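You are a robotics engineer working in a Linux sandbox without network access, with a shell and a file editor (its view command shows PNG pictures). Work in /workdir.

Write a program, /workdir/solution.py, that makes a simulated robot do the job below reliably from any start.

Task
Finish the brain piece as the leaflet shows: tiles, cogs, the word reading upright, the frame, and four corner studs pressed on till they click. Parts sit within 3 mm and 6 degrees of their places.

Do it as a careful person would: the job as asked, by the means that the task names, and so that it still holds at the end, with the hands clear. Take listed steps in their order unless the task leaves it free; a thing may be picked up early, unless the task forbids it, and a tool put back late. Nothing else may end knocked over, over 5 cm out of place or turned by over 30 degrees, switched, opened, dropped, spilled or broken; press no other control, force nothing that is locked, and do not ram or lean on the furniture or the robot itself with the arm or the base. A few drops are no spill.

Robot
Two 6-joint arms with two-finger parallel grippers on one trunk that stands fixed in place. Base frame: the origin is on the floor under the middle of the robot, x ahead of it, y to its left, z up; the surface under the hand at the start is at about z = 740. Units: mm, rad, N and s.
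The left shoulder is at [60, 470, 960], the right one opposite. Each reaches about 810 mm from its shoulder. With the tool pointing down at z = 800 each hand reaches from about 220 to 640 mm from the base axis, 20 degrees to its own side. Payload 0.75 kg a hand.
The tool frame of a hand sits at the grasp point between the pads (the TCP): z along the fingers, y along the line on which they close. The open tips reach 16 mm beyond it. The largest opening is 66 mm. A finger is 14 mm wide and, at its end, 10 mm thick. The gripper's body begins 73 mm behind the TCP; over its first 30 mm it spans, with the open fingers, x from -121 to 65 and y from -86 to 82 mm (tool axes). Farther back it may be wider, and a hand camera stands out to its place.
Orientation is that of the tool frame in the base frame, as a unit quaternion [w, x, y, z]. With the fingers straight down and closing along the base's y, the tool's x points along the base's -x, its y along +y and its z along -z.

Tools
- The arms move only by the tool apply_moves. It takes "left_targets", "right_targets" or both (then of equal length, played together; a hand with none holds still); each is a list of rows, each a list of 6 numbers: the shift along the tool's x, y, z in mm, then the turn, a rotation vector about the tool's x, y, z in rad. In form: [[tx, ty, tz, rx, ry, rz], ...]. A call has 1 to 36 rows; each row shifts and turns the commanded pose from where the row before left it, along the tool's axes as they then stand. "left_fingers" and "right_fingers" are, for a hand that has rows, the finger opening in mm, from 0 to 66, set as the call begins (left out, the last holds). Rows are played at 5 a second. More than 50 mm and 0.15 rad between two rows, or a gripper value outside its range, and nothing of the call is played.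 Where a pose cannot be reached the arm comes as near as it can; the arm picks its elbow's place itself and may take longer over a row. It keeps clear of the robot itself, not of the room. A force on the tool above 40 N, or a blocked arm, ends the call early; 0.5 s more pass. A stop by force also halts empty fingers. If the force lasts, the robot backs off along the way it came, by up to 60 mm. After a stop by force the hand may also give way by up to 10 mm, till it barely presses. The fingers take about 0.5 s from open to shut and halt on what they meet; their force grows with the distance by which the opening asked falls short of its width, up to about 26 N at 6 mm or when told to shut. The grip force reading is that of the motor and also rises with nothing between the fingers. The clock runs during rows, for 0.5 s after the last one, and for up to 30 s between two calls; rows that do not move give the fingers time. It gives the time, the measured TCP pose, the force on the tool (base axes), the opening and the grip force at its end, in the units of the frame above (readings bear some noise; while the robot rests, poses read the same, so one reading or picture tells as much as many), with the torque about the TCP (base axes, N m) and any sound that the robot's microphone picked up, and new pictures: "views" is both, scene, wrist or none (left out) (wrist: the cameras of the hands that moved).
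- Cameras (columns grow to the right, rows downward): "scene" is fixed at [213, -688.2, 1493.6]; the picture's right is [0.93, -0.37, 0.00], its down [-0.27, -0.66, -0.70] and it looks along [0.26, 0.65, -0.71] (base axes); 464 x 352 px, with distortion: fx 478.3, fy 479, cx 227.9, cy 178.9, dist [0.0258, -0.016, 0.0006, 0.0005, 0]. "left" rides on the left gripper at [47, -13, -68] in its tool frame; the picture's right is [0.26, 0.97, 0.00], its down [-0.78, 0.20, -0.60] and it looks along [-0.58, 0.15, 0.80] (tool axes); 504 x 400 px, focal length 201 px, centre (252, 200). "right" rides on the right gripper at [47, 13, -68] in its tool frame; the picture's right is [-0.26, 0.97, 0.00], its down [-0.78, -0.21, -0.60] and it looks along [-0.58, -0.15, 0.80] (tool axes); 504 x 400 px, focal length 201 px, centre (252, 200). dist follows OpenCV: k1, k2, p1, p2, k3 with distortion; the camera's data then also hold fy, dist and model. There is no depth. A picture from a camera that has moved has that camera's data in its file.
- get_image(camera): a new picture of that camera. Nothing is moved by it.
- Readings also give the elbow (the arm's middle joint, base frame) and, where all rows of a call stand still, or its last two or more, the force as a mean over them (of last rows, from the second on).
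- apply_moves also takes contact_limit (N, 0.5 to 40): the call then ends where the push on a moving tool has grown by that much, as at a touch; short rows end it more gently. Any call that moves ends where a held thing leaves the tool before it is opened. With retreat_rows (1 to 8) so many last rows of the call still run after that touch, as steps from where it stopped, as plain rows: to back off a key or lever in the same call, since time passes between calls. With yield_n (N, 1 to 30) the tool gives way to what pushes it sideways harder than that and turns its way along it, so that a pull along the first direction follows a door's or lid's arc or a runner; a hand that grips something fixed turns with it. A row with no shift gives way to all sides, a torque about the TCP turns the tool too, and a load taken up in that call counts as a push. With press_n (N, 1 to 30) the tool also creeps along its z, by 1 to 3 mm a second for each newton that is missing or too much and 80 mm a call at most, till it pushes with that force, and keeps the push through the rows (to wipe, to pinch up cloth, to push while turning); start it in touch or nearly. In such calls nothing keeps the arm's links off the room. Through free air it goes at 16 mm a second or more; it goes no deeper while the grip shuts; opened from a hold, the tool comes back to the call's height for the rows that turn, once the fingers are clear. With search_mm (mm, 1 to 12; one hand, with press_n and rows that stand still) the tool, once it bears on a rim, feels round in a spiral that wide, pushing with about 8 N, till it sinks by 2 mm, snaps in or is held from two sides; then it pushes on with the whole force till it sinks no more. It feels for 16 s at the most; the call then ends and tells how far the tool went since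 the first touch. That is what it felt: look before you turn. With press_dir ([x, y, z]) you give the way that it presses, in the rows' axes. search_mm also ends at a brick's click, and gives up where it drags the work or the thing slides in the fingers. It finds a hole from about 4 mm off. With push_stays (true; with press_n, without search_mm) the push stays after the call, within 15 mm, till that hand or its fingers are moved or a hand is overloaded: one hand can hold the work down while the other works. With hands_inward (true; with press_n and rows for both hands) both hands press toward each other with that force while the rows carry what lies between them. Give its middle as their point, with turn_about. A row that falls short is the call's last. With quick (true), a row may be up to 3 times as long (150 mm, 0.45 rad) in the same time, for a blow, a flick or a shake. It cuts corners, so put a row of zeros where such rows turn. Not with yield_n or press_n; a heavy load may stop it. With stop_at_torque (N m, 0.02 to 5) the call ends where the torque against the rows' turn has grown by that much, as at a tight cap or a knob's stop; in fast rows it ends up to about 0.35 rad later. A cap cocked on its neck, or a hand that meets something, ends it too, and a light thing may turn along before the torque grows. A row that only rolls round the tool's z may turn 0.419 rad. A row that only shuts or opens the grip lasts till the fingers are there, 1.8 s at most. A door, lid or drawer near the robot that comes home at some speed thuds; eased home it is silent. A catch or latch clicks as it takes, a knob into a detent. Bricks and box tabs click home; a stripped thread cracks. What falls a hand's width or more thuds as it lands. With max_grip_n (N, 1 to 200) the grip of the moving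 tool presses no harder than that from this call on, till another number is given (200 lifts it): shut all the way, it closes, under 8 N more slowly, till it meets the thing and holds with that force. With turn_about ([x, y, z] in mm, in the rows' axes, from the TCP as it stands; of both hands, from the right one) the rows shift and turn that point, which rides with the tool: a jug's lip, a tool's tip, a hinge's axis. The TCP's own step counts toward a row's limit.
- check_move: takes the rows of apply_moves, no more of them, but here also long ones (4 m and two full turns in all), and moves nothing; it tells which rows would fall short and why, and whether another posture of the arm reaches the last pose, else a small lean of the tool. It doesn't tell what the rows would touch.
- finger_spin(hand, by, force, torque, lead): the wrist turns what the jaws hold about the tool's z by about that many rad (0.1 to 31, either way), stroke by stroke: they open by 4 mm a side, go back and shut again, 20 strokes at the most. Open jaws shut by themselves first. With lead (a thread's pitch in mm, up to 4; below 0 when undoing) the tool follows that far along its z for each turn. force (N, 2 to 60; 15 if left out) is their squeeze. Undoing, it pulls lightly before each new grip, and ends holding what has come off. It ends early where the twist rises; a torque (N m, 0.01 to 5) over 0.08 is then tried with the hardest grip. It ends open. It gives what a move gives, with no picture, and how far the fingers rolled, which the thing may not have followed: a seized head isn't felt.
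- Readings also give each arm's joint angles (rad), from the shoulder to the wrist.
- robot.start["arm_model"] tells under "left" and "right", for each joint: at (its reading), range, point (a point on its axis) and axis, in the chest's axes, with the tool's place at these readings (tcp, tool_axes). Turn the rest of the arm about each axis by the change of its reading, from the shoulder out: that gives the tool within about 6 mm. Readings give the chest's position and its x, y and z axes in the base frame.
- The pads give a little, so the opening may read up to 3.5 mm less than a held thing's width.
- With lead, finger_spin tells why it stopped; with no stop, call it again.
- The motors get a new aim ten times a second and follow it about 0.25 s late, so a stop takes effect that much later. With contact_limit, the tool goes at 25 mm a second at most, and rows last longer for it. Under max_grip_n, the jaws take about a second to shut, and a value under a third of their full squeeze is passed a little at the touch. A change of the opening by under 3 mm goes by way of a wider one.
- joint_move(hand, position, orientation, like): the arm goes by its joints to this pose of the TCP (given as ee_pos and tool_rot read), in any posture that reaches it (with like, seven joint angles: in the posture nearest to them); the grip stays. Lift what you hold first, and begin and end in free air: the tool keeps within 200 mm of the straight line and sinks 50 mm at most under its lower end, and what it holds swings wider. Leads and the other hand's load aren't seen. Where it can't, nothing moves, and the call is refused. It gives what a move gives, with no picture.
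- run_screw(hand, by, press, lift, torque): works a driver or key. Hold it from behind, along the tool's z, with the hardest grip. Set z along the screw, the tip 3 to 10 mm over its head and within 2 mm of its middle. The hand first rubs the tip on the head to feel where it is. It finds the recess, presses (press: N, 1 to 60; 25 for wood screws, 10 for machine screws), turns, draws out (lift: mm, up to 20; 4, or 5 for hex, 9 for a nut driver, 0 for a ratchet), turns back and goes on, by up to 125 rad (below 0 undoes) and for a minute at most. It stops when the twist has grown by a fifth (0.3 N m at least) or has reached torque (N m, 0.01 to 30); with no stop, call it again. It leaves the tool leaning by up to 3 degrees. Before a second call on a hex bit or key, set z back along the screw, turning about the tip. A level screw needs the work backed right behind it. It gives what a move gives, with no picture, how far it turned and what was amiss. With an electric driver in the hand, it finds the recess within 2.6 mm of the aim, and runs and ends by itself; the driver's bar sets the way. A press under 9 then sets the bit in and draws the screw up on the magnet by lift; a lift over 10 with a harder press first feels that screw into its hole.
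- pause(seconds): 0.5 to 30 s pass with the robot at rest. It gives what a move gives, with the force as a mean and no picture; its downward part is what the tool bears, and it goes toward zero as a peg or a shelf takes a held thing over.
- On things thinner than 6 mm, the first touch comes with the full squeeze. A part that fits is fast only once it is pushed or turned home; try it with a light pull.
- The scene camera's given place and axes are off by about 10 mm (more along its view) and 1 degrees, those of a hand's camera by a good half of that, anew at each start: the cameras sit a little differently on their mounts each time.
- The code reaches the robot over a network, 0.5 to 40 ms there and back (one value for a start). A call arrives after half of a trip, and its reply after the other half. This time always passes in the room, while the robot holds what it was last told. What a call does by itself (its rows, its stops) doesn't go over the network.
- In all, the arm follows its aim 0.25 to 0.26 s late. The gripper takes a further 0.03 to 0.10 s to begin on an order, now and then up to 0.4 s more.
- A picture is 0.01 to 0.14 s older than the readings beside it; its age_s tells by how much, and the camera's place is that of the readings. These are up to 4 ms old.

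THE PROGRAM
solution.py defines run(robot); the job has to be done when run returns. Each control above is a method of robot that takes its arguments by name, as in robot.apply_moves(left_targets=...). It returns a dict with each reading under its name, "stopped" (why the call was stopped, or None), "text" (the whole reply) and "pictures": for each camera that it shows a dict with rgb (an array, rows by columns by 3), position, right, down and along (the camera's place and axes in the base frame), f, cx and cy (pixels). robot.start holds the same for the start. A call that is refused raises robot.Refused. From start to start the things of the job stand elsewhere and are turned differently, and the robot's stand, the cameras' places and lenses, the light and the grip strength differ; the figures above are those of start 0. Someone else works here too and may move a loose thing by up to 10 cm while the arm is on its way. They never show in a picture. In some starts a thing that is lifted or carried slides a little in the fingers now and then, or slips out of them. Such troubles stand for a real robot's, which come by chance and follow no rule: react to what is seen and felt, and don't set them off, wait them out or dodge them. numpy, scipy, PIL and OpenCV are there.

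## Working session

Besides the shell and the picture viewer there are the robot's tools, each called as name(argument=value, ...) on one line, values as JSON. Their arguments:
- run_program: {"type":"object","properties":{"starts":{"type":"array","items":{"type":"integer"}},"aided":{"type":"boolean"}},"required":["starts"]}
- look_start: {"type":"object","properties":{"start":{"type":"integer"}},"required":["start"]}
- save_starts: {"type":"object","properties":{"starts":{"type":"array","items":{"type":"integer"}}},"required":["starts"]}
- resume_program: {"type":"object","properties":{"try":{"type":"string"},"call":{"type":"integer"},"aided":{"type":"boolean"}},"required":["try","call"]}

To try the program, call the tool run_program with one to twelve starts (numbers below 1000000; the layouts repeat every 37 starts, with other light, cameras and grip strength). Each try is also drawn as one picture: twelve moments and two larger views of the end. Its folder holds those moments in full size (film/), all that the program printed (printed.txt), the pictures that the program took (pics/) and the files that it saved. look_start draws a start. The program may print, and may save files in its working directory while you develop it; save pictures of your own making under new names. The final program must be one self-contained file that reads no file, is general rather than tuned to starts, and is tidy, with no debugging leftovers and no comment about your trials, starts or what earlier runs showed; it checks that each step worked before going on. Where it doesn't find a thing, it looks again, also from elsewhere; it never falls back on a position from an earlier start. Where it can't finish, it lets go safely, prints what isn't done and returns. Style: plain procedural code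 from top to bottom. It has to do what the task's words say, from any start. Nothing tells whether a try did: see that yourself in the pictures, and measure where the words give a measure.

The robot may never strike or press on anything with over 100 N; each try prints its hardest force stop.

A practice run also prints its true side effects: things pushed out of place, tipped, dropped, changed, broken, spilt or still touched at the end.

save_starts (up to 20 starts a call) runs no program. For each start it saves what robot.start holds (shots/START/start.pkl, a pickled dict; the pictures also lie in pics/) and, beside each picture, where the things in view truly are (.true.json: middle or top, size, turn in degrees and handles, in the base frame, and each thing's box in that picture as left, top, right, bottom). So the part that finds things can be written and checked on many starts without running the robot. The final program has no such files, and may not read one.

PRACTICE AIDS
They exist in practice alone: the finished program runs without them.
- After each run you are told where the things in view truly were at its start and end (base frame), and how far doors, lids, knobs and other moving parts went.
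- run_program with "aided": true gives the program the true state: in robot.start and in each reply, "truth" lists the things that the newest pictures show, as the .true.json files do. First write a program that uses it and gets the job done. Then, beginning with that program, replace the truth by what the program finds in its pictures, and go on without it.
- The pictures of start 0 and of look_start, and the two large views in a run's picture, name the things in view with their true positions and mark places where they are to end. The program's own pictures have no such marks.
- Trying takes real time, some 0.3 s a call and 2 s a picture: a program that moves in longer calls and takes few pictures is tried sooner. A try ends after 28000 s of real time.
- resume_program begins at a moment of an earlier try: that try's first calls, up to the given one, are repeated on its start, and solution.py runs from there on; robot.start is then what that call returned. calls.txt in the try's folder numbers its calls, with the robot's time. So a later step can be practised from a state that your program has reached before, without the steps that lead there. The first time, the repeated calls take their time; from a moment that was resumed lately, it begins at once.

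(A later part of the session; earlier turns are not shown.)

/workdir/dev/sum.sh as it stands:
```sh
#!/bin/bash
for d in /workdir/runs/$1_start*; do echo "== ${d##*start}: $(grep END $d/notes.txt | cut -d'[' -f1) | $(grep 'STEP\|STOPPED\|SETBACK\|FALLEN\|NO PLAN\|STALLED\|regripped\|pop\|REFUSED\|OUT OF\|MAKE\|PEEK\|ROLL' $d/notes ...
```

run_program(starts=[146,119,147,148,149,150,151,152,153,154,155,156], aided=true)

```text
start 146: the program ran to its end; ended at 927 s after 590 calls; force stops 0; side effects: none; picture: runs/031_start146/film.png
truly, at the start (base frame, mm): mounted brain panel middle [444.0, -133.0, 764.0], turned 175.0 degrees; teal flower tile middle [379.0, 232.0, 754.0], turned -118.0 degrees; red flower tile middle [370.0, -406.0, 754.0], turned 95.0 degrees; large cog middle [452.0, 297.0, 749.0], turned 85.0 degrees; small cog middle [607.0, 5.0, 750.0], turned -155.0 degrees; word block middle [446.0, -290.0, 753.0], turned 161.0 degrees; teal frame bar middle [540.0, 176.0, 755.0], turned 16.0 degrees; red frame bar middle [537.0, -421.0, 755.0], turned 108.0 degrees; teal frame bar middle [302.0, 4.0, 749.0], turned -92.0 degrees; red frame bar middle [615.0, -345.0, 755.0], turned -90.0 degrees; corner stud middle [407.0, 168.0, 754.0], turned -173.0 degrees; corner stud middle [344.0, 118.0, 754.0], turned 22.0 degrees; corner stud middle [602.0, -222.0, 754.0], turned -1.0 degrees; corner stud middle [421.0, -429.0, 754.0], turned -42.0 degrees; gray project board middle [492.0, -100.0, 743.0], turned -90.0 degrees
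truly, at the end (base frame, mm): mounted brain panel middle [445.0, -134.0, 764.0], turned 175.0 degrees; teal flower tile middle [404.0, -174.0, 761.0], turned 175.0 degrees; red flower tile middle [406.0, -108.0, 761.0], turned 175.0 degrees; large cog middle [496.0, -91.0, 765.0], turned -57.0 degrees; small cog middle [500.0, -134.0, 765.0], turned -66.0 degrees; word block middle [427.0, -74.0, 758.0], turned 176.0 degrees; teal frame bar middle [357.0, -127.0, 765.0], turned -95.0 degrees; red frame bar middle [438.0, -222.0, 765.0], turned 175.0 degrees; teal frame bar middle [532.0, -141.0, 765.0], turned -95.0 degrees; red frame bar middle [452.0, -46.0, 765.0], turned 175.0 degrees; corner stud middle [350.0, -215.0, 782.0], turned 33.0 degrees; corner stud middle [364.0, -39.0, 782.0], turned 3.0 degrees; corner stud middle [539.0, -53.0, 782.0], turned 16.0 degrees; corner stud middle [525.0, -229.0, 782.0], turned -2.0 degrees; gray project board middle [492.0, -100.0, 743.0], turned -90.0 degrees

start 119: the program ran to its end; ended at 863 s after 595 calls; force stops 0; side effects: none; picture: runs/031_start119/film.png
truly, at the start (base frame, mm): mounted brain panel middle [400.0, 60.0, 764.0], turned -98.0 degrees; teal flower tile middle [625.0, 337.0, 754.0], turned 1.0 degrees; red flower tile middle [438.0, -207.0, 754.0], turned -178.0 degrees; large cog middle [423.0, 501.0, 744.0], turned -131.0 degrees; small cog middle [552.0, 197.0, 750.0], turned -151.0 degrees; word block middle [546.0, 282.0, 753.0], turned 121.0 degrees; teal frame bar middle [472.0, 345.0, 755.0], turned 0.0 degrees; red frame bar middle [552.0, -141.0, 755.0], turned 95.0 degrees; teal frame bar middle [472.0, 400.0, 755.0], turned 0.0 degrees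; red frame bar middle [612.0, -101.0, 755.0], turned -85.0 degrees; corner stud middle [416.0, 242.0, 754.0], turned -73.0 degrees; corner stud middle [598.0, 273.0, 754.0], turned -10.0 degrees; corner stud middle [450.0, -274.0, 754.0], turned -78.0 degrees; corner stud middle [562.0, 69.0, 754.0], turned -127.0 degrees; gray project board middle [492.0, 50.0, 743.0], turned -90.0 degrees
truly, at the end (base frame, mm): mounted brain panel middle [403.0, 62.0, 764.0], turned -98.0 degrees; teal flower tile middle [440.0, 19.0, 761.0], turned -8.0 degrees; red flower tile middle [375.0, 25.0, 761.0], turned -98.0 degrees; large cog middle [363.0, 115.0, 765.0], turned -175.0 degrees; small cog middle [406.0, 117.0, 765.0], turned -177.0 degrees; word block middle [343.0, 48.0, 758.0], turned -97.0 degrees; teal frame bar middle [415.0, 149.0, 765.0], turned 172.0 degrees; red frame bar middle [315.0, 74.0, 765.0], turned 82.0 degrees; teal frame bar middle [391.0, -25.0, 765.0], turned -8.0 degrees; red frame bar middle [491.0, 51.0, 765.0], turned -98.0 degrees; corner stud middle [328.0, 161.0, 782.0], turned -97.0 degrees; corner stud middle [478.0, -37.0, 782.0], turned -48.0 degrees; corner stud middle [304.0, -13.0, 782.0], turned -41.0 degrees; corner stud middle [502.0, 137.0, 782.0], turned -119.0 degrees; gray project board middle [492.0, 50.0, 743.0], turned -90.0 degrees

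start 147: the program ran to its end; ended at 991 s after 612 calls; force stops 1, the hardest at 40 N; side effects: none; picture: runs/031_start147/film.png
truly, at the start (base frame, mm): mounted brain panel middle [402.0, 0.0, 764.0], turned -90.0 degrees; teal flower tile middle [535.0, 177.0, 754.0], turned 162.0 degrees; red flower tile middle [396.0, -288.0, 754.0], turned 178.0 degrees; large cog middle [287.0, 173.0, 750.0], turned -108.0 degrees; small cog middle [417.0, 131.0, 750.0], turned -100.0 degrees; word block middle [548.0, 63.0, 753.0], turned -74.0 degrees; teal frame bar middle [603.0, 260.0, 755.0], turned -170.0 degrees; red frame bar middle [507.0, -245.0, 755.0], turned -90.0 degrees; teal frame bar middle [357.0, 404.0, 754.0], turned 132.0 degrees; red frame bar middle [549.0, -258.0, 755.0], turned -87.0 degrees; corner stud middle [316.0, -142.0, 754.0], turned -138.0 degrees; corner stud middle [475.0, 244.0, 754.0], turned -100.0 degrees; corner stud middle [672.0, -253.0, 748.0], turned -39.0 degrees; corner stud middle [363.0, -178.0, 754.0], turned -77.0 degrees; gray project board middle [442.0, 0.0, 743.0], turned -90.0 degrees
truly, at the end (base frame, mm): mounted brain panel middle [408.0, 3.0, 764.0], turned -89.0 degrees; teal flower tile middle [452.0, -33.0, 761.0], turned 92.0 degrees; red flower tile middle [386.0, -38.0, 761.0], turned -89.0 degrees; large cog middle [360.0, 48.0, 765.0], turned -63.0 degrees; small cog middle [402.0, 57.0, 765.0], turned -90.0 degrees; word block middle [351.0, -20.0, 758.0], turned -88.0 degrees; teal frame bar middle [406.0, 91.0, 765.0], turned 2.0 degrees; red frame bar middle [320.0, 1.0, 765.0], turned -89.0 degrees; teal frame bar middle [410.0, -86.0, 765.0], turned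 1.0 degrees; red frame bar middle [497.0, 5.0, 765.0], turned -89.0 degrees; corner stud middle [494.0, 93.0, 782.0], turned -107.0 degrees; corner stud middle [318.0, 89.0, 782.0], turned -144.0 degrees; corner stud middle [498.0, -83.0, 782.0], turned -108.0 degrees; corner stud middle [322.0, -87.0, 782.0], turned -45.0 degrees; gray project board middle [442.0, 0.0, 743.0], turned -90.0 degrees
The left arm was stopped: stopped in row 3 (left hand): the force on the tool passed its limit at 40 N (the readings are from after the stop); the commanded pose is now the measured one
The right arm was stopped: stopped in row 12 (right hand): the held thing left the tool; the commanded pose is now the measured one

start 148: the program ran to its end; ended at 2386 s after 1467 calls; force stops 2, the hardest at 40 N; side effects: none; picture: runs/031_start148/film.png
truly, at the start (base frame, mm): mounted brain panel middle [452.0, -50.0, 764.0], turned -90.0 degrees; teal flower tile middle [419.0, 92.0, 754.0], turned -106.0 degrees; red flower tile middle [669.0, -358.0, 749.0], turned 90.0 degrees; large cog middle [470.0, 154.0, 750.0], turned -178.0 degrees; small cog middle [333.0, -280.0, 750.0], turned -97.0 degrees; word block middle [302.0, 85.0, 747.0], turned -69.0 degrees; teal frame bar middle [460.0, 253.0, 755.0], turned -175.0 degrees; red frame bar middle [557.0, -295.0, 755.0], turned -90.0 degrees; teal frame bar middle [537.0, 362.0, 753.0], turned -164.0 degrees; red frame bar middle [405.0, -208.0, 755.0], turned 0.0 degrees; corner stud middle [324.0, 211.0, 751.0], turned 76.0 degrees; corner stud middle [608.0, 229.0, 754.0], turned -93.0 degrees; corner stud middle [505.0, -355.0, 754.0], turned 163.0 degrees; corner stud middle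 [432.0, -320.0, 754.0], turned 38.0 degrees; gray project board middle [492.0, -50.0, 743.0], turned -90.0 degrees
truly, at the end (base frame, mm): mounted brain panel middle [470.0, -36.0, 764.0], turned -88.0 degrees; teal flower tile middle [514.0, -73.0, 761.0], turned -179.0 degrees; red flower tile middle [448.0, -77.0, 761.0], turned -88.0 degrees; large cog middle [422.0, 9.0, 765.0], turned -165.0 degrees; small cog middle [464.0, 18.0, 765.0], turned -48.0 degrees; word block middle [412.0, -60.0, 758.0], turned -88.0 degrees; teal frame bar middle [468.0, 51.0, 765.0], turned 2.0 degrees; red frame bar middle [565.0, -183.0, 755.0], turned 31.0 degrees; teal frame bar middle [472.0, -124.0, 765.0], turned 2.0 degrees; red frame bar middle [382.0, -39.0, 765.0], turned 92.0 degrees; corner stud middle [323.0, 212.0, 750.0], turned 75.0 degrees; corner stud middle [609.0, 230.0, 754.0], turned -93.0 degrees; corner stud middle [506.0, -354.0, 754.0], turned 163.0 degrees; corner stud middle [433.0, -319.0, 754.0], turned 38.0 degrees; gray project board middle [493.0, -49.0, 743.0], turned -90.0 degrees
The right arm was stopped: stopped in row 18 (right hand): the held thing left the tool; the commanded pose is now the measured one
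The right arm was stopped: stopped in row 6 (right hand): the held thing left the tool; the commanded pose is now the measured one
The right arm was stopped: stopped in row 6 (right hand): the held thing left the tool; the commanded pose is now the measured one
The right arm was stopped: stopped in row 5 (right hand): the force on the tool passed its limit at 40 N (the readings are from after the stop); the commanded pose is now the measured one
The right arm was stopped: stopped in row 7 (right hand): the force on the tool passed its limit at 40 N (the readings are from after the stop); the commanded pose is now the measured one
Not done: red bar
Not done: stud
Not done: stud
Not done: stud
Not done: stud

start 149: the program ran to its end; ended at 1421 s after 838 calls; force stops 0; side effects: none; picture: runs/031_start149/film.png
truly, at the start (base frame, mm): mounted brain panel middle [452.0, -50.0, 764.0], turned -90.0 degrees; teal flower tile middle [312.0, -54.0, 748.0], turned 111.0 degrees; red flower tile middle [320.0, -94.0, 751.0], turned 156.0 degrees; large cog middle [306.0, 147.0, 744.0], turned -84.0 degrees; small cog middle [691.0, -332.0, 744.0], turned 103.0 degrees; word block middle [443.0, -206.0, 753.0], turned -127.0 degrees; teal frame bar middle [513.0, 186.0, 755.0], turned -135.0 degrees; red frame bar middle [404.0, -372.0, 755.0], turned 163.0 degrees; teal frame bar middle [414.0, 385.0, 749.0], turned 180.0 degrees; red frame bar middle [611.0, -311.0, 755.0], turned 85.0 degrees; corner stud middle [323.0, 230.0, 751.0], turned -121.0 degrees; corner stud middle [302.0, 52.0, 748.0], turned 173.0 degrees; corner stud middle [506.0, -246.0, 754.0], turned -105.0 degrees; corner stud middle [614.0, -162.0, 754.0],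 turned 142.0 degrees; gray project board middle [492.0, -50.0, 743.0], turned -90.0 degrees
truly, at the end (base frame, mm): mounted brain panel middle [515.0, -43.0, 764.0], turned -89.0 degrees; teal flower tile middle [559.0, -80.0, 761.0], turned 91.0 degrees; red flower tile middle [493.0, -84.0, 761.0], turned -89.0 degrees; large cog middle [468.0, 3.0, 765.0], turned -89.0 degrees; small cog middle [511.0, 11.0, 765.0], turned 150.0 degrees; word block middle [458.0, -65.0, 758.0], turned -89.0 degrees; teal frame bar middle [515.0, 45.0, 765.0], turned 1.0 degrees; red frame bar middle [603.0, -42.0, 765.0], turned 90.0 degrees; teal frame bar middle [516.0, -131.0, 765.0], turned 1.0 degrees; red frame bar middle [427.0, -44.0, 765.0], turned 91.0 degrees; corner stud middle [602.0, 46.0, 782.0], turned 62.0 degrees; corner stud middle [426.0, 44.0, 782.0], turned -171.0 degrees; corner stud middle [604.0, -130.0, 782.0], turned -120.0 degrees; corner stud middle [428.0, -132.0, 782.0], turned -78.0 degrees; gray project board middle [492.0, -50.0, 743.0], turned -90.0 degrees; brain piece leaflet middle [765.0, -32.0, 873.0], turned -90.0 degrees
The right arm was stopped: stopped in row 6 (right hand): the held thing left the tool; the commanded pose is now the measured one

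start 150: the program ran to its end; ended at 934 s after 624 calls; force stops 0; side effects: none; picture: runs/031_start150/film.png
truly, at the start (base frame, mm): mounted brain panel middle [452.0, 50.0, 764.0], turned -90.0 degrees; teal flower tile middle [450.0, 225.0, 754.0], turned -161.0 degrees; red flower tile middle [299.0, -137.0, 748.0], turned -42.0 degrees; large cog middle [536.0, 275.0, 750.0], turned 44.0 degrees; small cog middle [362.0, -200.0, 750.0], turned -76.0 degrees; word block middle [613.0, 14.0, 753.0], turned 31.0 degrees; teal frame bar middle [304.0, 201.0, 749.0], turned -88.0 degrees; red frame bar middle [544.0, -182.0, 755.0], turned -90.0 degrees; teal frame bar middle [489.0, 398.0, 755.0], turned 0.0 degrees; red frame bar middle [662.0, -271.0, 754.0], turned -116.0 degrees; corner stud middle [438.0, 284.0, 754.0], turned 49.0 degrees; corner stud middle [621.0, 340.0, 754.0], turned -7.0 degrees; corner stud middle [450.0, -177.0, 754.0], turned -20.0 degrees; corner stud middle [504.0, -119.0, 754.0], turned 127.0 degrees; gray project board middle [492.0, 50.0, 743.0], turned -90.0 degrees
truly, at the end (base frame, mm): mounted brain panel middle [458.0, 52.0, 764.0], turned -90.0 degrees; teal flower tile middle [502.0, 15.0, 761.0], turned 1.0 degrees; red flower tile middle [436.0, 11.0, 761.0], turned 0.0 degrees; large cog middle [411.0, 98.0, 765.0], turned 39.0 degrees; small cog middle [454.0, 107.0, 765.0], turned 71.0 degrees; word block middle [401.0, 30.0, 758.0], turned -89.0 degrees; teal frame bar middle [457.0, 141.0, 765.0], turned -180.0 degrees; red frame bar middle [370.0, 51.0, 765.0], turned -90.0 degrees; teal frame bar middle [459.0, -36.0, 765.0], turned 0.0 degrees; red frame bar middle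 [547.0, 53.0, 765.0], turned -89.0 degrees; corner stud middle [370.0, 140.0, 782.0], turned 5.0 degrees; corner stud middle [546.0, 141.0, 782.0], turned -65.0 degrees; corner stud middle [547.0, -35.0, 782.0], turned -4.0 degrees; corner stud middle [371.0, -36.0, 782.0], turned 143.0 degrees; gray project board middle [492.0, 50.0, 743.0], turned -90.0 degrees

start 151: the program ran to its end; ended at 1032 s after 659 calls; force stops 0; side effects: none; picture: runs/031_start151/film.png
truly, at the start (base frame, mm): mounted brain panel middle [462.0, -8.0, 764.0], turned 164.0 degrees; teal flower tile middle [474.0, 437.0, 754.0], turned 146.0 degrees; red flower tile middle [549.0, -205.0, 754.0], turned 6.0 degrees; large cog middle [363.0, 227.0, 750.0], turned 142.0 degrees; small cog middle [392.0, -171.0, 750.0], turned 123.0 degrees; word block middle [721.0, -243.0, 747.0], turned 132.0 degrees; teal frame bar middle [535.0, 305.0, 755.0], turned -174.0 degrees; red frame bar middle [419.0, -254.0, 755.0], turned -10.0 degrees; teal frame bar middle [477.0, 376.0, 755.0], turned -169.0 degrees; red frame bar middle [615.0, -195.0, 755.0], turned -90.0 degrees; corner stud middle [626.0, 224.0, 754.0], turned 75.0 degrees; corner stud middle [541.0, 483.0, 749.0], turned -165.0 degrees; corner stud middle [298.0, 69.0, 748.0], turned 45.0 degrees; corner stud middle [622.0, -57.0, 754.0], turned 127.0 degrees; red t-shirt middle [462.0, -700.0, 742.0]; gray project board middle [492.0, 50.0, 743.0], turned -90.0 degrees
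truly, at the end (base frame, mm): mounted brain panel middle [465.0, -12.0, 764.0], turned 164.0 degrees; teal flower tile middle [416.0, -41.0, 761.0], turned 163.0 degrees; red flower tile middle [432.0, 22.0, 761.0], turned 73.0 degrees; large cog middle [523.0, 20.0, 765.0], turned 111.0 degrees; small cog middle [519.0, -23.0, 765.0], turned 82.0 degrees; word block middle [460.0, 50.0, 758.0], turned 164.0 degrees; teal frame bar middle [549.0, -37.0, 765.0], turned 73.0 degrees; red frame bar middle [440.0, -96.0, 765.0], turned -17.0 degrees; teal frame bar middle [380.0, 13.0, 765.0], turned 73.0 degrees; red frame bar middle [490.0, 73.0, 765.0], turned -17.0 degrees; corner stud middle [405.0, 98.0, 782.0], turned 75.0 degrees; corner stud middle [355.0, -71.0, 782.0], turned 83.0 degrees; corner stud middle [524.0, -121.0, 782.0], turned 30.0 degrees; corner stud middle [574.0, 48.0, 782.0], turned 112.0 degrees; red t-shirt middle [462.0, -700.0, 742.0]; gray project board middle [492.0, 50.0, 743.0], turned -90.0 degrees

start 152: the program ran to its end; ended at 860 s after 560 calls; force stops 0; side effects: none; picture: runs/031_start152/film.png
truly, at the start (base frame, mm): mounted brain panel middle [446.0, 19.0, 764.0], turned -90.0 degrees; teal flower tile middle [415.0, 496.0, 748.0], turned -173.0 degrees; red flower tile middle [503.0, -145.0, 754.0], turned -83.0 degrees; large cog middle [386.0, 210.0, 750.0], turned -157.0 degrees; small cog middle [315.0, -145.0, 748.0], turned -13.0 degrees; word block middle [381.0, -133.0, 753.0], turned 175.0 degrees; teal frame bar middle [466.0, 314.0, 755.0], turned 0.0 degrees; red frame bar middle [544.0, -282.0, 755.0], turned 75.0 degrees; teal frame bar middle [382.0, 363.0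, 755.0], turned 174.0 degrees; red frame bar middle [684.0, -275.0, 753.0], turned -142.0 degrees; corner stud middle [517.0, 376.0, 754.0], turned -46.0 degrees; corner stud middle [483.0, 488.0, 748.0], turned -19.0 degrees; corner stud middle [319.0, -224.0, 751.0], turned 16.0 degrees; corner stud middle [457.0, -318.0, 754.0], turned -13.0 degrees; gray project board middle [486.0, 19.0, 743.0], turned -90.0 degrees
truly, at the end (base frame, mm): mounted brain panel middle [455.0, 17.0, 764.0], turned -90.0 degrees; teal flower tile middle [498.0, -20.0, 761.0], turned -90.0 degrees; red flower tile middle [432.0, -23.0, 761.0], turned 0.0 degrees; large cog middle [408.0, 63.0, 765.0], turned -140.0 degrees; small cog middle [451.0, 72.0, 765.0], turned -130.0 degrees; word block middle [398.0, -5.0, 758.0], turned -89.0 degrees; teal frame bar middle [455.0, 105.0, 765.0], turned -180.0 degrees; red frame bar middle [367.0, 16.0, 765.0], turned 90.0 degrees; teal frame bar middle [455.0, -72.0, 765.0], turned 0.0 degrees; red frame bar middle [543.0, 18.0, 765.0], turned -90.0 degrees; corner stud middle [367.0, 105.0, 782.0], turned -75.0 degrees; corner stud middle [543.0, 105.0, 782.0], turned -64.0 degrees; corner stud middle [368.0, -71.0, 782.0], turned 123.0 degrees; corner stud middle [544.0, -71.0, 782.0], turned 18.0 degrees; gray project board middle [486.0, 19.0, 743.0], turned -90.0 degrees

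start 153: the program ran to its end; ended at 924 s after 620 calls; force stops 0; side effects: none; picture: runs/031_start153/film.png
truly, at the start (base frame, mm): mounted brain panel middle [452.0, -50.0, 764.0], turned -90.0 degrees; teal flower tile middle [575.0, 71.0, 754.0], turned -78.0 degrees; red flower tile middle [497.0, -258.0, 754.0], turned 142.0 degrees; large cog middle [343.0, 279.0, 750.0], turned -143.0 degrees; small cog middle [299.0, -51.0, 744.0], turned 1.0 degrees; word block middle [516.0, 123.0, 753.0], turned -7.0 degrees; teal frame bar middle [506.0, 245.0, 755.0], turned -4.0 degrees; red frame bar middle [557.0, -295.0, 755.0], turned -90.0 degrees; teal frame bar middle [540.0, 322.0, 755.0], turned -177.0 degrees; red frame bar middle [615.0, -295.0, 755.0], turned -90.0 degrees; corner stud middle [431.0, -183.0, 754.0], turned -61.0 degrees; corner stud middle [435.0, 156.0, 754.0], turned -46.0 degrees; corner stud middle [325.0, -260.0, 751.0], turned 60.0 degrees; corner stud middle [456.0, -250.0, 754.0], turned 84.0 degrees; gray project board middle [492.0, -50.0, 743.0], turned -90.0 degrees
truly, at the end (base frame, mm): mounted brain panel middle [459.0, -45.0, 764.0], turned -89.0 degrees; teal flower tile middle [503.0, -82.0, 761.0], turned -179.0 degrees; red flower tile middle [437.0, -86.0, 761.0], turned -179.0 degrees; large cog middle [411.0, 1.0, 765.0], turned -138.0 degrees; small cog middle [454.0, 9.0, 765.0], turned 31.0 degrees; word block middle [402.0, -68.0, 758.0], turned -89.0 degrees; teal frame bar middle [457.0, 43.0, 765.0], turned -179.0 degrees; red frame bar middle [371.0, -47.0, 765.0], turned -89.0 degrees; teal frame bar middle [461.0, -133.0, 765.0], turned 1.0 degrees; red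 frame bar middle [548.0, -43.0, 765.0], turned -89.0 degrees; corner stud middle [546.0, 45.0, 782.0], turned -163.0 degrees; corner stud middle [370.0, 41.0, 782.0], turned -74.0 degrees; corner stud middle [373.0, -135.0, 782.0], turned 105.0 degrees; corner stud middle [549.0, -131.0, 782.0], turned 85.0 degrees; gray project board middle [492.0, -50.0, 743.0], turned -90.0 degrees

start 154: the program ran to its end; ended at 1009 s after 644 calls; force stops 0; side effects: none; picture: runs/031_start154/film.png
truly, at the start (base frame, mm): mounted brain panel middle [452.0, -50.0, 764.0], turned -90.0 degrees; teal flower tile middle [413.0, 382.0, 748.0], turned -169.0 degrees; red flower tile middle [310.0, 96.0, 748.0], turned -78.0 degrees; large cog middle [532.0, 155.0, 750.0], turned -179.0 degrees; small cog middle [668.0, -395.0, 744.0], turned 76.0 degrees; word block middle [732.0, -352.0, 747.0], turned 129.0 degrees; teal frame bar middle [472.0, 245.0, 755.0], turned 0.0 degrees; red frame bar middle [554.0, -321.0, 755.0], turned 97.0 degrees; teal frame bar middle [472.0, 300.0, 755.0], turned 0.0 degrees; red frame bar middle [615.0, -295.0, 755.0], turned -90.0 degrees; corner stud middle [321.0, 37.0, 748.0], turned -51.0 degrees; corner stud middle [407.0, 143.0, 754.0], turned -99.0 degrees; corner stud middle [532.0, -183.0, 754.0], turned -20.0 degrees; corner stud middle [299.0, -20.0, 748.0], turned 174.0 degrees; gray project board middle [492.0, -50.0, 743.0], turned -90.0 degrees
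truly, at the end (base frame, mm): mounted brain panel middle [462.0, -51.0, 764.0], turned -90.0 degrees; teal flower tile middle [504.0, -88.0, 761.0], turned 90.0 degrees; red flower tile middle [439.0, -91.0, 761.0], turned -90.0 degrees; large cog middle [415.0, -4.0, 765.0], turned -168.0 degrees; small cog middle [458.0, 4.0, 765.0], turned 109.0 degrees; word block middle [405.0, -73.0, 758.0], turned -90.0 degrees; teal frame bar middle [462.0, 37.0, 765.0], turned -180.0 degrees; red frame bar middle [374.0, -50.0, 765.0], turned 90.0 degrees; teal frame bar middle [462.0, -139.0, 765.0], turned 180.0 degrees; red frame bar middle [550.0, -50.0, 765.0], turned -90.0 degrees; corner stud middle [374.0, 38.0, 782.0], turned -81.0 degrees; corner stud middle [550.0, 37.0, 782.0], turned -99.0 degrees; corner stud middle [550.0, -139.0, 782.0], turned -35.0 degrees; corner stud middle [374.0, -138.0, 782.0], turned 160.0 degrees; gray project board middle [492.0, -50.0, 743.0], turned -90.0 degrees

start 155: the program ran to its end; ended at 867 s after 589 calls; force stops 0; side effects: none; picture: runs/031_start155/film.png
truly, at the start (base frame, mm): mounted brain panel middle [459.0, -57.0, 764.0], turned 77.0 degrees; teal flower tile middle [302.0, 80.0, 748.0], turned 58.0 degrees; red flower tile middle [297.0, -257.0, 748.0], turned 113.0 degrees; large cog middle [574.0, 109.0, 750.0], turned 153.0 degrees; small cog middle [345.0, -309.0, 750.0], turned 103.0 degrees; word block middle [608.0, -82.0, 753.0], turned 81.0 degrees; teal frame bar middle [401.0, 360.0, 749.0], turned 1.0 degrees; red frame bar middle [557.0, -295.0, 755.0], turned -90.0 degrees; teal frame bar middle [414.0, 252.0, 755.0], turned -14.0 degrees; red frame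 bar middle [615.0, -295.0, 755.0], turned -90.0 degrees; corner stud middle [381.0, 90.0, 754.0], turned 29.0 degrees; corner stud middle [612.0, -21.0, 754.0], turned 66.0 degrees; corner stud middle [417.0, -306.0, 754.0], turned 88.0 degrees; corner stud middle [373.0, -228.0, 754.0], turned -124.0 degrees; gray project board middle [492.0, -50.0, 743.0], turned -90.0 degrees
truly, at the end (base frame, mm): mounted brain panel middle [463.0, -55.0, 764.0], turned 75.0 degrees; teal flower tile middle [431.0, -8.0, 761.0], turned 75.0 degrees; red flower tile middle [495.0, -22.0, 761.0], turned -15.0 degrees; large cog middle [496.0, -113.0, 765.0], turned 100.0 degrees; small cog middle [452.0, -109.0, 765.0], turned 116.0 degrees; word block middle [524.0, -49.0, 758.0], turned 75.0 degrees; teal frame bar middle [485.0, 30.0, 765.0], turned -15.0 degrees; red frame bar middle [548.0, -77.0, 765.0], turned -105.0 degrees; teal frame bar middle [440.0, -141.0, 765.0], turned 165.0 degrees; red frame bar middle [377.0, -33.0, 765.0], turned -105.0 degrees; corner stud middle [570.0, 7.0, 782.0], turned 108.0 degrees; corner stud middle [525.0, -163.0, 782.0], turned 36.0 degrees; corner stud middle [400.0, 52.0, 782.0], turned 132.0 degrees; corner stud middle [355.0, -118.0, 782.0], turned -123.0 degrees; gray project board middle [492.0, -50.0, 743.0], turned -90.0 degrees
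The right arm was stopped: stopped in row 6 (right hand): the held thing left the tool; the commanded pose is now the measured one

start 156: the program ran to its end; ended at 875 s after 568 calls; force stops 0; side effects: none; picture: runs/031_start156/film.png
truly, at the start (base frame, mm): mounted brain panel middle [400.0, 60.0, 764.0], turned -98.0 degrees; teal flower tile middle [625.0, 337.0, 754.0], turned 1.0 degrees; red flower tile middle [438.0, -207.0, 754.0], turned -178.0 degrees; large cog middle [423.0, 501.0, 744.0], turned -131.0 degrees; small cog middle [552.0, 197.0, 750.0], turned -151.0 degrees; word block middle [546.0, 282.0, 753.0], turned 121.0 degrees; teal frame bar middle [472.0, 345.0, 755.0], turned 0.0 degrees; red frame bar middle [552.0, -141.0, 755.0], turned 95.0 degrees; teal frame bar middle [472.0, 400.0, 755.0], turned 0.0 degrees; red frame bar middle [612.0, -101.0, 755.0], turned -85.0 degrees; corner stud middle [416.0, 242.0, 754.0], turned -73.0 degrees; corner stud middle [598.0, 273.0, 754.0], turned -10.0 degrees; corner stud middle [450.0, -274.0, 754.0], turned -78.0 degrees; corner stud middle [562.0, 69.0, 754.0], turned -127.0 degrees; gray project board middle [492.0, 50.0, 743.0], turned -90.0 degrees; brain piece leaflet middle [762.0, 50.0, 873.0], turned -90.0 degrees
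truly, at the end (base frame, mm): mounted brain panel middle [400.0, 61.0, 764.0], turned -98.0 degrees; teal flower tile middle [437.0, 18.0, 761.0], turned -8.0 degrees; red flower tile middle [371.0, 24.0, 761.0], turned -98.0 degrees; large cog middle [360.0, 114.0, 765.0], turned -175.0 degrees; small cog middle [404.0, 116.0, 765.0], turned -179.0 degrees; word block middle [340.0, 48.0, 758.0], turned -98.0 degrees; teal frame bar middle [412.0, 148.0, 765.0], turned 172.0 degrees; red frame bar middle [312.0, 73.0, 765.0], turned 82.0 degrees; teal frame bar middle [387.0, -26.0, 765.0], turned -8.0 degrees; red frame bar middle [487.0, 48.0, 765.0], turned -98.0 degrees; corner stud middle [325.0, 160.0, 782.0], turned -96.0 degrees; corner stud middle [475.0, -38.0, 782.0], turned -48.0 degrees; corner stud middle [301.0, -14.0, 782.0], turned -40.0 degrees; corner stud middle [499.0, 136.0, 782.0], turned -119.0 degrees; gray project board middle [492.0, 50.0, 743.0], turned -90.0 degrees; brain piece leaflet middle [762.0, 50.0, 873.0], turned -90.0 degrees
```

```bash
cd /workdir; python3 dev/endcheck.py 031 | cut -c1-100; dev/sum.sh 031 | cut -c1-700; awk '/STEP 8/{f=1} f' runs/031_start148/notes.txt | grep "plan\|inspect\|check\|SETBACK\|FALLEN\|SLIP\|STOP\|REACH\|PEEK\|STEEP\|closed" | cut -c1-170 | grep -v SETBACK | head -100
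```

```text
031_start119 13 {}
031_start146 13 {}
031_start147 13 {}
031_start148 9 {('red frame bar', 1): [2.1, 40.0, 0.0, 175.0]}
031_start149 13 {}
031_start150 13 {}
031_start151 13 {}
031_start152 13 {}
031_start153 13 {}
031_start154 13 {}
031_start155 13 {}
031_start156 13 {}
== 119: 595|862|1211 END 13  | [9]469:HEARD pop; 473:S1; 
== 146: 590|927|1275 END 13  | 
== 147: 612|991|1328 END 13  | [6]291:STOP; [7]298:S1; 300:S2; [8]371:SLIP; 371:FALLEN [497.34 -39.2; 371:S1; 374:S2; 
== 148: 1467|2386|3631 END 8  | [8]440:SLIP; 440:FALLEN [556.99 -55.1; 440:S1; 442:S2; 475:STALLED; 662:S3; 697:SLIP; 697:FALLEN [ 446.89 -238; 711:SLIP; 711:FALLEN [ 446.85 -240; 852:S4; 990:S5; 1070:S6; 1126:STOP; 1130:STALLED; 1188:S7; 1351:STALLED; 1359:STALLED; 1382:STALLED; 1409:STOP; 1424:STALLED; 1433:STALLED; 1445:STALLED; 1451:STALLED; 1463:S8; 
== 149: 838|1421|1784 END 13  | 43:PEEK True; [10]450:S1; 486:S2; 488:S3; 520:S4; 522:S5; 555:S6; 569:S7; 583:SLIP; 583:FALLEN [ 379.52 -206; 583:S8; 586:S9; 616:OUT OF REACH False; 616:FALLEN [ 422.64 -231; 616:S10; 618:S11; 682:STALLED; [11]705:STALLED; 708:S1; [12]764:S1; 
== 150: 624|934|1345 END 13  | 
== 151: 659|1032|1366 END 13  | [2]99:S1; 101:S2; 
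== 152: 560|860|1165 END 13  | 
== 153: 620|924|1294 END 13  | 
== 154: 644|1009|1364 END 13  | [1]87:S1; 91:S2; 
== 155: 589|867|1190 END 13  | [7]330:SLIP; 330:OUT OF REACH False; 330:FALLEN [ 548.82 -290; 330:S1; 
== 156: 568|875|1231 END 13  | 31:S1; 33:S2; 
428|682|895   inspect red bar True 0.91 [ 560.19 -301.    755.33] tilt 0 yaw 89 False
428|682|895   plan right final True gap 5 rough False tip 0 lean 20 20 reach 501 577 [ 557.9  -109.06  781.3 ]
438|695|908   closed w 23.0 of 24.0 [1.92 1.51 1.55] 20.7
440|700|917 STOPPED stopped in row 18 (right hand): the held thing left the tool; the commanded pose is now the measured one
440|700|918   FALLEN [556.99 -55.17 798.56]
442|706|932   STEEP 0.20 -> 0.28
442|706|932   inspect red bar False 0.20 [563.81 -63.45 761.38] tilt 2 yaw 89 False
462|769|1000   inspect red bar True 0.86 [591.4  -63.73 754.81] tilt 180 yaw 88 False
462|769|1007   plan right final False gap 2.5 rough False tip 0 lean 35 35 reach 584 533 [ 470.74 -261.21  770.78]
477|792|1041   closed w 22.9 of 24.0 [1.56 0.44 2.42] 21.5
490|814|1072   STEEP 0.58 -> 0.56
490|814|1072   inspect red bar True 0.66 [ 434.78 -240.69  755.69] tilt 180 yaw 150 False
490|814|1076   plan right final False gap 2.5 rough False tip 0 lean 0 0 reach 443 456 [ 453.5 -240.   770.2]
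501|837|1096   closed w 23.1 of 24.0 [ 0.02  1.06 -2.2 ] 21.2
513|857|1130   STEEP 0.58 -> 0.57
513|857|1130   inspect red bar True 0.66 [ 445.01 -239.55  754.95] tilt 180 yaw -180 False
513|857|1138   plan right final False gap 2.5 rough False tip 0 lean 5 5 reach 432 420 [ 432.33 -240.96  770.44]
524|885|1165   closed w 23.0 of 24.0 [-1.07 -0.36 -0.7 ] 21.1
536|905|1196   STEEP 0.58 -> 0.44
536|905|1196   inspect red bar True 0.66 [ 434.59 -239.4   755.05] tilt 180 yaw -150 False
536|905|1200   plan right final False gap 2.5 rough False tip 0 lean 0 0 reach 439 449 [ 445.57 -240.25  770.2 ]
546|926|1220   closed w 23.2 of 24.0 [ 0.39 -0.7  -0.05] 20.8
559|945|1252   STEEP 0.58 -> 0.48
559|945|1252   inspect red bar True 0.66 [ 444.36 -241.09  755.43] tilt 180 yaw -150 False
559|945|1256   plan right final False gap 2.5 rough False tip 0 lean 0 0 reach 447 439 [ 433.5 -240.   770.2]
570|966|1273   closed w 22.8 of 24.0 [-0.84  0.58 -1.25] 20.5
582|987|1301   STEEP 0.69 -> 0.76
582|987|1301   inspect red bar True 0.69 [ 434.57 -240.33  752.92] tilt 3 yaw -180 False
582|987|1302   plan right final True gap 5 rough False tip 3 lean 18 15 reach 345 577 [ 556.49 -107.58  781.57]
592|1008|1317   closed w 23.1 of 24.0 [0.92 0.38 0.01] 21.5
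662|1101|1501   check 0.52 n 350 l 0.50 False lift 13.9 [ 0.14  2.74  6.95  3.64 -3.59 -2.15] [0.44 0.33 0.44 0.52 0.41]
664|1106|1510   STEEP 0.66 -> 0.52
664|1106|1510   inspect red bar True 0.74 [557.83 -52.77 773.61] tilt 180 yaw -91 False
664|1106|1514   plan right final False gap 2.5 rough False tip 0 lean 25 25 reach 590 548 [ 458.14 -232.99  767.2 ]
673|1127|1528   closed w 22.9 of 24.0 [-0.21  0.47  0.48] 20.6
686|1149|1558   STEEP 0.60 -> 0.47
686|1149|1558   inspect red bar True 0.68 [ 445.77 -240.19  755.16] tilt 180 yaw 30 False
686|1149|1564   plan right final False gap 2.5 rough False tip 0 lean 0 0 reach 449 448 [ 457.57 -264.25  770.2 ]
696|1173|1585   closed w 23.1 of 24.0 [-0.47 -0.19 -0.65] 21.0
697|1175|1588 STOPPED stopped in row 6 (right hand): the held thing left the tool; the commanded pose is now the measured one
697|1175|1588   FALLEN [ 446.89 -238.97  799.07]
699|1182|1606   STEEP 0.63 -> 0.25
699|1182|1606   inspect red bar True 0.71 [ 448.39 -242.04  754.89] tilt 180 yaw 28 False
699|1182|1617   plan right final False gap 2.5 rough False tip 0 lean 5 5 reach 431 430 [ 444.33 -240.96  770.44]
710|1212|1648   closed w 23.2 of 24.0 [-0.67 -0.06 -1.67] 20.8
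711|1214|1650 STOPPED stopped in row 6 (right hand): the held thing left the tool; the commanded pose is now the measured one
711|1214|1650   FALLEN [ 446.85 -240.89  799.8 ]
713|1220|1664   STEEP 0.59 -> 0.45
713|1220|1664   inspect red bar True 0.67 [ 445.77 -240.15  755.24] tilt 180 yaw 27 False
713|1220|1672   plan right final False gap 2.5 rough False tip 0 lean 0 0 reach 449 437 [ 445.57 -264.25  770.2 ]
724|1248|1692   closed w 22.9 of 24.0 [-0.48 -0.47 -1.9 ] 20.9
737|1268|1720   STEEP 0.58 -> 0.43
737|1268|1720   inspect red bar True 0.66 [ 445.45 -264.25  754.94] tilt 180 yaw 30 False
737|1268|1726   plan right final False gap 2.5 rough False tip 0 lean 5 5 reach 455 458 [ 458.78 -264.45  769.83]
747|1291|1742   closed w 23.2 of 24.0 [-0.18 -0.85  0.52] 20.6
759|1312|1773   STEEP 0.64 -> 0.62
759|1312|1773   inspect red bar True 0.91 [ 458.69 -264.12  746.53] tilt 0 yaw -30 False
759|1312|1774   plan right final True gap 5 rough False tip 0 lean 20 20 reach 397 576 [ 556.27 -107.64  784.3 ]
769|1333|1794   closed w 23.2 of 24.0 [-0.07  1.26 -1.68] 20.9
852|1443|2031   check 0.43 n 203 l 0.50 True lift 0.2 [ 0.55 -0.36  0.1  -0.31 -0.04  0.  ] [0.42 0.44 0.43 0.41 0.47]
854|1448|2040   STEEP 0.71 -> 0.56
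854|1448|2040   inspect red bar True 0.79 [560.12 -49.4  773.72] tilt 180 yaw 90 False
854|1448|2044   plan right final False gap 2.5 rough False tip 0 lean 25 25 reach 591 534 [ 468.02 -264.    767.2 ]
866|1470|2062   closed w 23.0 of 24.0 [-1.92  0.49  0.67] 21.0
879|1492|2091   STEEP 0.60 -> 0.57
879|1492|2091   inspect red bar True 0.68 [ 447.3  -264.82  755.31] tilt 180 yaw 180 False
879|1492|2095   plan right final False gap 2.5 rough False tip 0 lean 0 0 reach 445 444 [ 453.5 -264.   770.2]
889|1512|2110   closed w 23.0 of 24.0 [-0.09  0.49  0.21] 21.3
899|1529|2130   STEEP 0.63 -> 0.62
899|1529|2130   inspect red bar True 0.90 [ 445.74 -263.25  746.6 ] tilt 0 yaw -180 False
899|1529|2130   plan right final True gap 5 rough False tip 3 lean 15 15 reach 349 582 [ 558.24 -102.93  784.57]
909|1546|2143   closed w 23.0 of 24.0 [0.54 0.35 0.33] 20.8
990|1649|2361   check 0.45 n 203 l 0.50 True lift 0.7 [ 0.06 -0.05  0.19  0.26  0.23  0.07] [0.43 0.35 0.45 0.42 0.44]
990|1649|2361   plan right final True gap 5 rough False tip 3 lean 25 25 reach 580 571 [562.37 -98.82 782.08]
997|1659|2371   closed w 23.0 of 24.0 [-0.16  1.16  0.23] 21.0
1070|1753|2562   check 0.45 n 206 l 0.50 True lift 0.5 [-0.45  0.17  0.26  0.44 -0.07  0.27] [0.43 0.4  0.45 0.43 0.44]
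1072|1757|2573   STEEP 0.71 -> 0.56
1072|1757|2573   inspect red bar True 0.79 [561.92 -43.66 773.31] tilt 180 yaw -89 False
1072|1757|2577   plan right final False gap 2.5 rough False tip 0 lean 30 30 reach 587 510 [ 454.03 -251.57  766.28]
1081|1777|2594   closed w 22.9 of 24.0 [ 0.62  0.43 -1.07] 21.4
1094|1799|2626   inspect red bar True 0.89 [ 433.3  -240.53  746.51] tilt 1 yaw -30 False
1094|1799|2626   plan right final True gap 5 rough False tip 3 lean 15 15 reach 404 587 [560.07 -96.55 784.57]
1104|1813|2642   closed w 23.2 of 24.0 [0.22 0.64 0.61] 20.8
1126|1838|2685 STOPPED stopped in row 5 (right hand): the force on the tool passed its limit at 40 N (the readings are from after the stop); the commanded pose is now the
1188|1920|2851   check 0.51 n 340 l 0.50 False lift 10.8 [ 1.52 -2.36  6.24 -0.81 -2.51  1.41] [0.42 0.51 0.43 0.42 0.45]
1190|1924|2862   STEEP 0.72 -> 0.56
1190|1924|2862   inspect red bar True 0.80 [566.36 -39.92 773.55] tilt 180 yaw 91 False
1190|1924|2869   plan right final False gap 2.5 rough False tip 0 lean 30 30 reach 589 519 [ 472.96 -279.57  766.28]
1200|1951|2888   closed w 22.8 of 24.0 [ 1.    0.36 -0.75] 21.3
1211|1972|2918   STEEP 0.58 -> 0.48
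1211|1972|2918   inspect red bar True 0.66 [ 444.45 -264.16  754.97] tilt 180 yaw 150 False
1211|1972|2926   plan right final False gap 2.5 rough False tip 0 lean 5 5 reach 446 478 [ 458.78 -239.55  769.83]
1221|2001|2946   closed w 23.1 of 24.0 [-0.55 -0.04  0.41] 21.2
1234|2021|2984   STEEP 0.59 -> 0.48
1234|2021|2984   inspect red bar True 0.67 [ 457.76 -238.97  755.12] tilt 180 yaw -150 False
1234|2021|2988   plan right final False gap 2.5 rough False tip 0 lean 0 0 reach 468 435 [ 440.5  -260.25  770.2 ]
1245|2041|3011   closed w 23.1 of 24.0 [-0.01 -1.61 -0.14] 20.8
1258|2060|3051   STEEP 0.59 -> 0.49
1258|2060|3051   inspect red bar True 0.67 [ 434.9  -263.9   755.34] tilt 180 yaw -150 False
1258|2060|3057   plan right final False gap 2.5 rough False tip 0 lean 5 5 reach 417 407 [ 425.04 -258.74  770.44]
```

```bash
cd /workdir; ls; wc -l src/*.py; cat src/65_recognise.py
```

```text
__pycache__
dev
pics
runs
shots
solution.py
src
start0
    95 src/10_geometry.py
   298 src/20_arm.py
   122 src/30_shapes.py
    92 src/35_parts.py
   254 src/40_fit.py
   139 src/50_calib.py
    59 src/55_survey.py
   166 src/60_detect.py
   123 src/65_recognise.py
   278 src/70_plan.py
   437 src/75_hand.py
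   126 src/90_main.py
  2189 total
# ---------------------------------------------------------------- telling how a part lies

LEAST_MATCH = 0.48
CUBE_TURNS = np.round(Rotation.create_group("O").as_matrix())


def about_middle(kind, rot):
    """The pose, in a part's frame, that turns it about its middle."""
    middle = UP * kind["size"][2] / 2
    return pose(rot, middle - rot @ middle)


def ways_to_lie(thing):
    """Groups of like turns in which a spotted part may rest."""
    name, yaw = thing["kind"]["name"], yaw_of(thing["pose"])
    if name == "stud":
        return [[np.eye(3)], [rot_x(np.pi)], [rot_z(turn * DEG) @ rot_x(np.pi / 2) for turn in range(0, 360, 15)]]
    if "bar" in name:
        return [[rot_z(yaw + turn * DEG) @ rot_x(roll * DEG) for turn in (-3, 0, 3) for roll in rolls]
                for rolls in ((0,), (90, 180, 270))]
    if name == "word":
        return [[rot_z(yaw + turn * DEG) for turn in range(-15, 16, 5)]]
    return [[rot_z(turn * DEG) for turn in (range(0, 90, 10) if "tile" in name else range(0, 40, 7))]]


def gap_under(job, kind, frame):
    corners = carry(frame, kind["corners"])
    return (corners[:, 2] - ground_at(job, *corners[:, :2].T)).min()


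def likely_poses(job, thing, rots, tilts):
    """Poses on the ground about where a part was spotted, in each turn and tilted by each rotation vector."""
    kind, middle = thing["kind"], middle_of(thing)
    rots = [cv2.Rodrigues(tilt)[0] @ rot for rot, tilt in product(rots, tilts)]
    frames = [pose(rot, middle - rot @ UP * kind["size"][2] / 2) for rot in rots]
    return [shift(0, 0, -gap_under(job, kind, frame)) @ frame for frame in frames]


def credit(job, kind, fit, sights):
    """A fit's match, less if it isn't upright or is sunk in the ground.

    A block's print adds to it. A stud's outline says little, so its hole and its footing count too.
    """
    match, gap = fit["match"] - 0.08 * (fit["pose"][2, 2] < 0.7), gap_under(job, kind, fit["pose"])
    if is_printed(kind):
        match += 0.4 * (marked_side(kind, fit["pose"], sights)[0] - 0.3)
    if kind["name"] != "stud":
        return match - 0.04 * max(-gap - 2, 0) * (slope_under(job, dict(fit, kind=kind)) == 0).all()
    hole = mark_match(kind, fit["pose"], sights)
    return match + (0 if hole is None else 0.4 * (hole - 0.15)) - 0.04 * max(abs(gap) - 2, 0)


def marked_side(kind, frame, sights):
    """Of the poses in which a block's outline looks the same, the score and pose that best fit its print, seen or not."""
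    best = (-np.inf, frame)
    for rot in CUBE_TURNS:
        if abs(abs(rot) @ kind["size"] - kind["size"]).max() < 2:
            other = frame @ about_middle(kind, rot)
            score = mark_match(kind, other, sights)
            if score is None:
                score = 0.25 if other[2, 2] < -0.5 else 0.3
            best = max(best, (score, other), key=lambda pair: pair[0])
    return best


def slope_under(job, thing):
    """The axis about which a step in the ground may tilt a part; zero on flat ground."""
    corners = carry(thing["pose"], thing["kind"]["corners"])[:, :2]
    away = corners - corners.mean(0)
    ground = ground_at(job, *(corners + 4 * unit(away)).T)
    uphill = np.linalg.lstsq(away, ground - ground.mean(), rcond=None)[0]
    return unit(np.array([uphill[1], -uphill[0], 0])) * (np.ptp(ground) > 0)


def slid_poses(frame):
    """Poses that a long part takes if it is slid along and a little across, either way round."""
    return (frame @ level(x, y, 0, turn)
            for x, y, turn in product(np.arange(-39, 40, 1.5), np.arange(-9, 10, 1.5), (0, np.pi)))


def steep_tilts(thing):
    """Rotation vectors by which a part may be tipped that has caught on a rim or on another part."""
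    most = np.minimum(12 / thing["kind"]["size"][1::-1] + 2 * DEG, 45 * DEG)
    steps = shift_grid(1, 0.25)
    return steps[np.linalg.norm(steps, axis=1) < 1.05] * [*most, 0] @ rot_z(yaw_of(thing["pose"])).T


def recognise(job, thing, views):
    """Measures a spotted part's pose in close views; False if they don't show it. Setbacks make it less choosy."""
    kind, sights, ways = thing["kind"], [sight_of(job, view, built(job)) for view in views], ways_to_lie(thing)
    stiffness = held_to([4, 4, 3] + [(1.5 if kind["name"] == "stud" else 4) * DEG] * 3)
    fits = [locate(kind, likely_poses(job, thing, rots, [np.zeros(3)]), shift_grid(12, 1.5), sights, stiffness, 6)
            for rots in ways]
    fit = max(fits, key=lambda fit: credit(job, kind, fit, sights))
    fit = flat = by_print(kind, fit, slid_poses(fit["pose"]), sights, stiffness) if kind["name"] == "word" else fit
    thing["pose"] = fit["pose"] if fit["match"] > LEAST_MATCH else thing["pose"]
    axis, most = slope_under(job, thing), min(35 * DEG, 10 / kind["size"][0] + 2 * DEG)
    if axis.any() or fit["match"] < LEAST_MATCH + 0.1:
        tilts = np.outer([0.3, 0.55, 0.7, 0.85, 1], axis * most) if axis.any() else ring((0, 0), most * 0.6, 0, 6)
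        other = locate(kind, likely_poses(job, thing, ways[0], tilts), shift_grid(10, 1.5, (-3, 0, 3)), sights, stiffness, 6)
        fits.append(other)  #DBG
        if credit(job, kind, other, sights) > credit(job, kind, flat, sights) + (0.01 if axis.any() else 0.08):
            fit = other
    if kind["name"] != "stud" and credit(job, kind, fit, sights) < 0.72:
        frames = likely_poses(job, thing, ways[0], steep_tilts(thing))
        other = locate(kind, frames, shift_grid(9, 1.5, (-8, -5, -2, 2)), sights, stiffness, 12)
        fits.append(other); note("  STEEP %.2f -> %.2f" % (credit(job, kind, fit, sights), credit(job, kind, other, sights)))  #DBG
        if credit(job, kind, other, sights) > max(credit(job, kind, fit, sights) + 0.08, 0.58):
            fit = other
    thing["why"] = [(round(f["match"], 2), round(credit(job, kind, f, sights), 2), round(gap_under(job, kind, f["pose"]), 1)) for f in fits]  #DBG
    thing["pose"], thing["match"] = fit["pose"], fit["match"]
    if is_printed(kind):
        thing["pose"] = marked_side(kind, fit["pose"], sights)[1]
    if kind["round"] and abs(fit["pose"][2, 2]) < 0.5:
        thing["pose"] = fit["pose"] @ level(0, 0, 0, np.arctan2(fit["pose"][2, 1], fit["pose"][2, 0]))
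    uneven, rest = slope_under(job, thing).any(), resting_frame(thing)
    resting = thing["pose"] @ rest
    if tilt_of(resting) < 8 * DEG and (not uneven or kind["name"] == "stud") and fit is flat:
        thing["pose"] = level(*resting[:3, 3], yaw_of(resting)) @ inverse(rest)
    thing["askew"] = kind["name"] == "stud" and fit is not flat and not thing.get("laid")
    return fit["match"] > LEAST_MATCH - 0.02 * np.clip(job["setbacks"] - 2, 0, 6)
```

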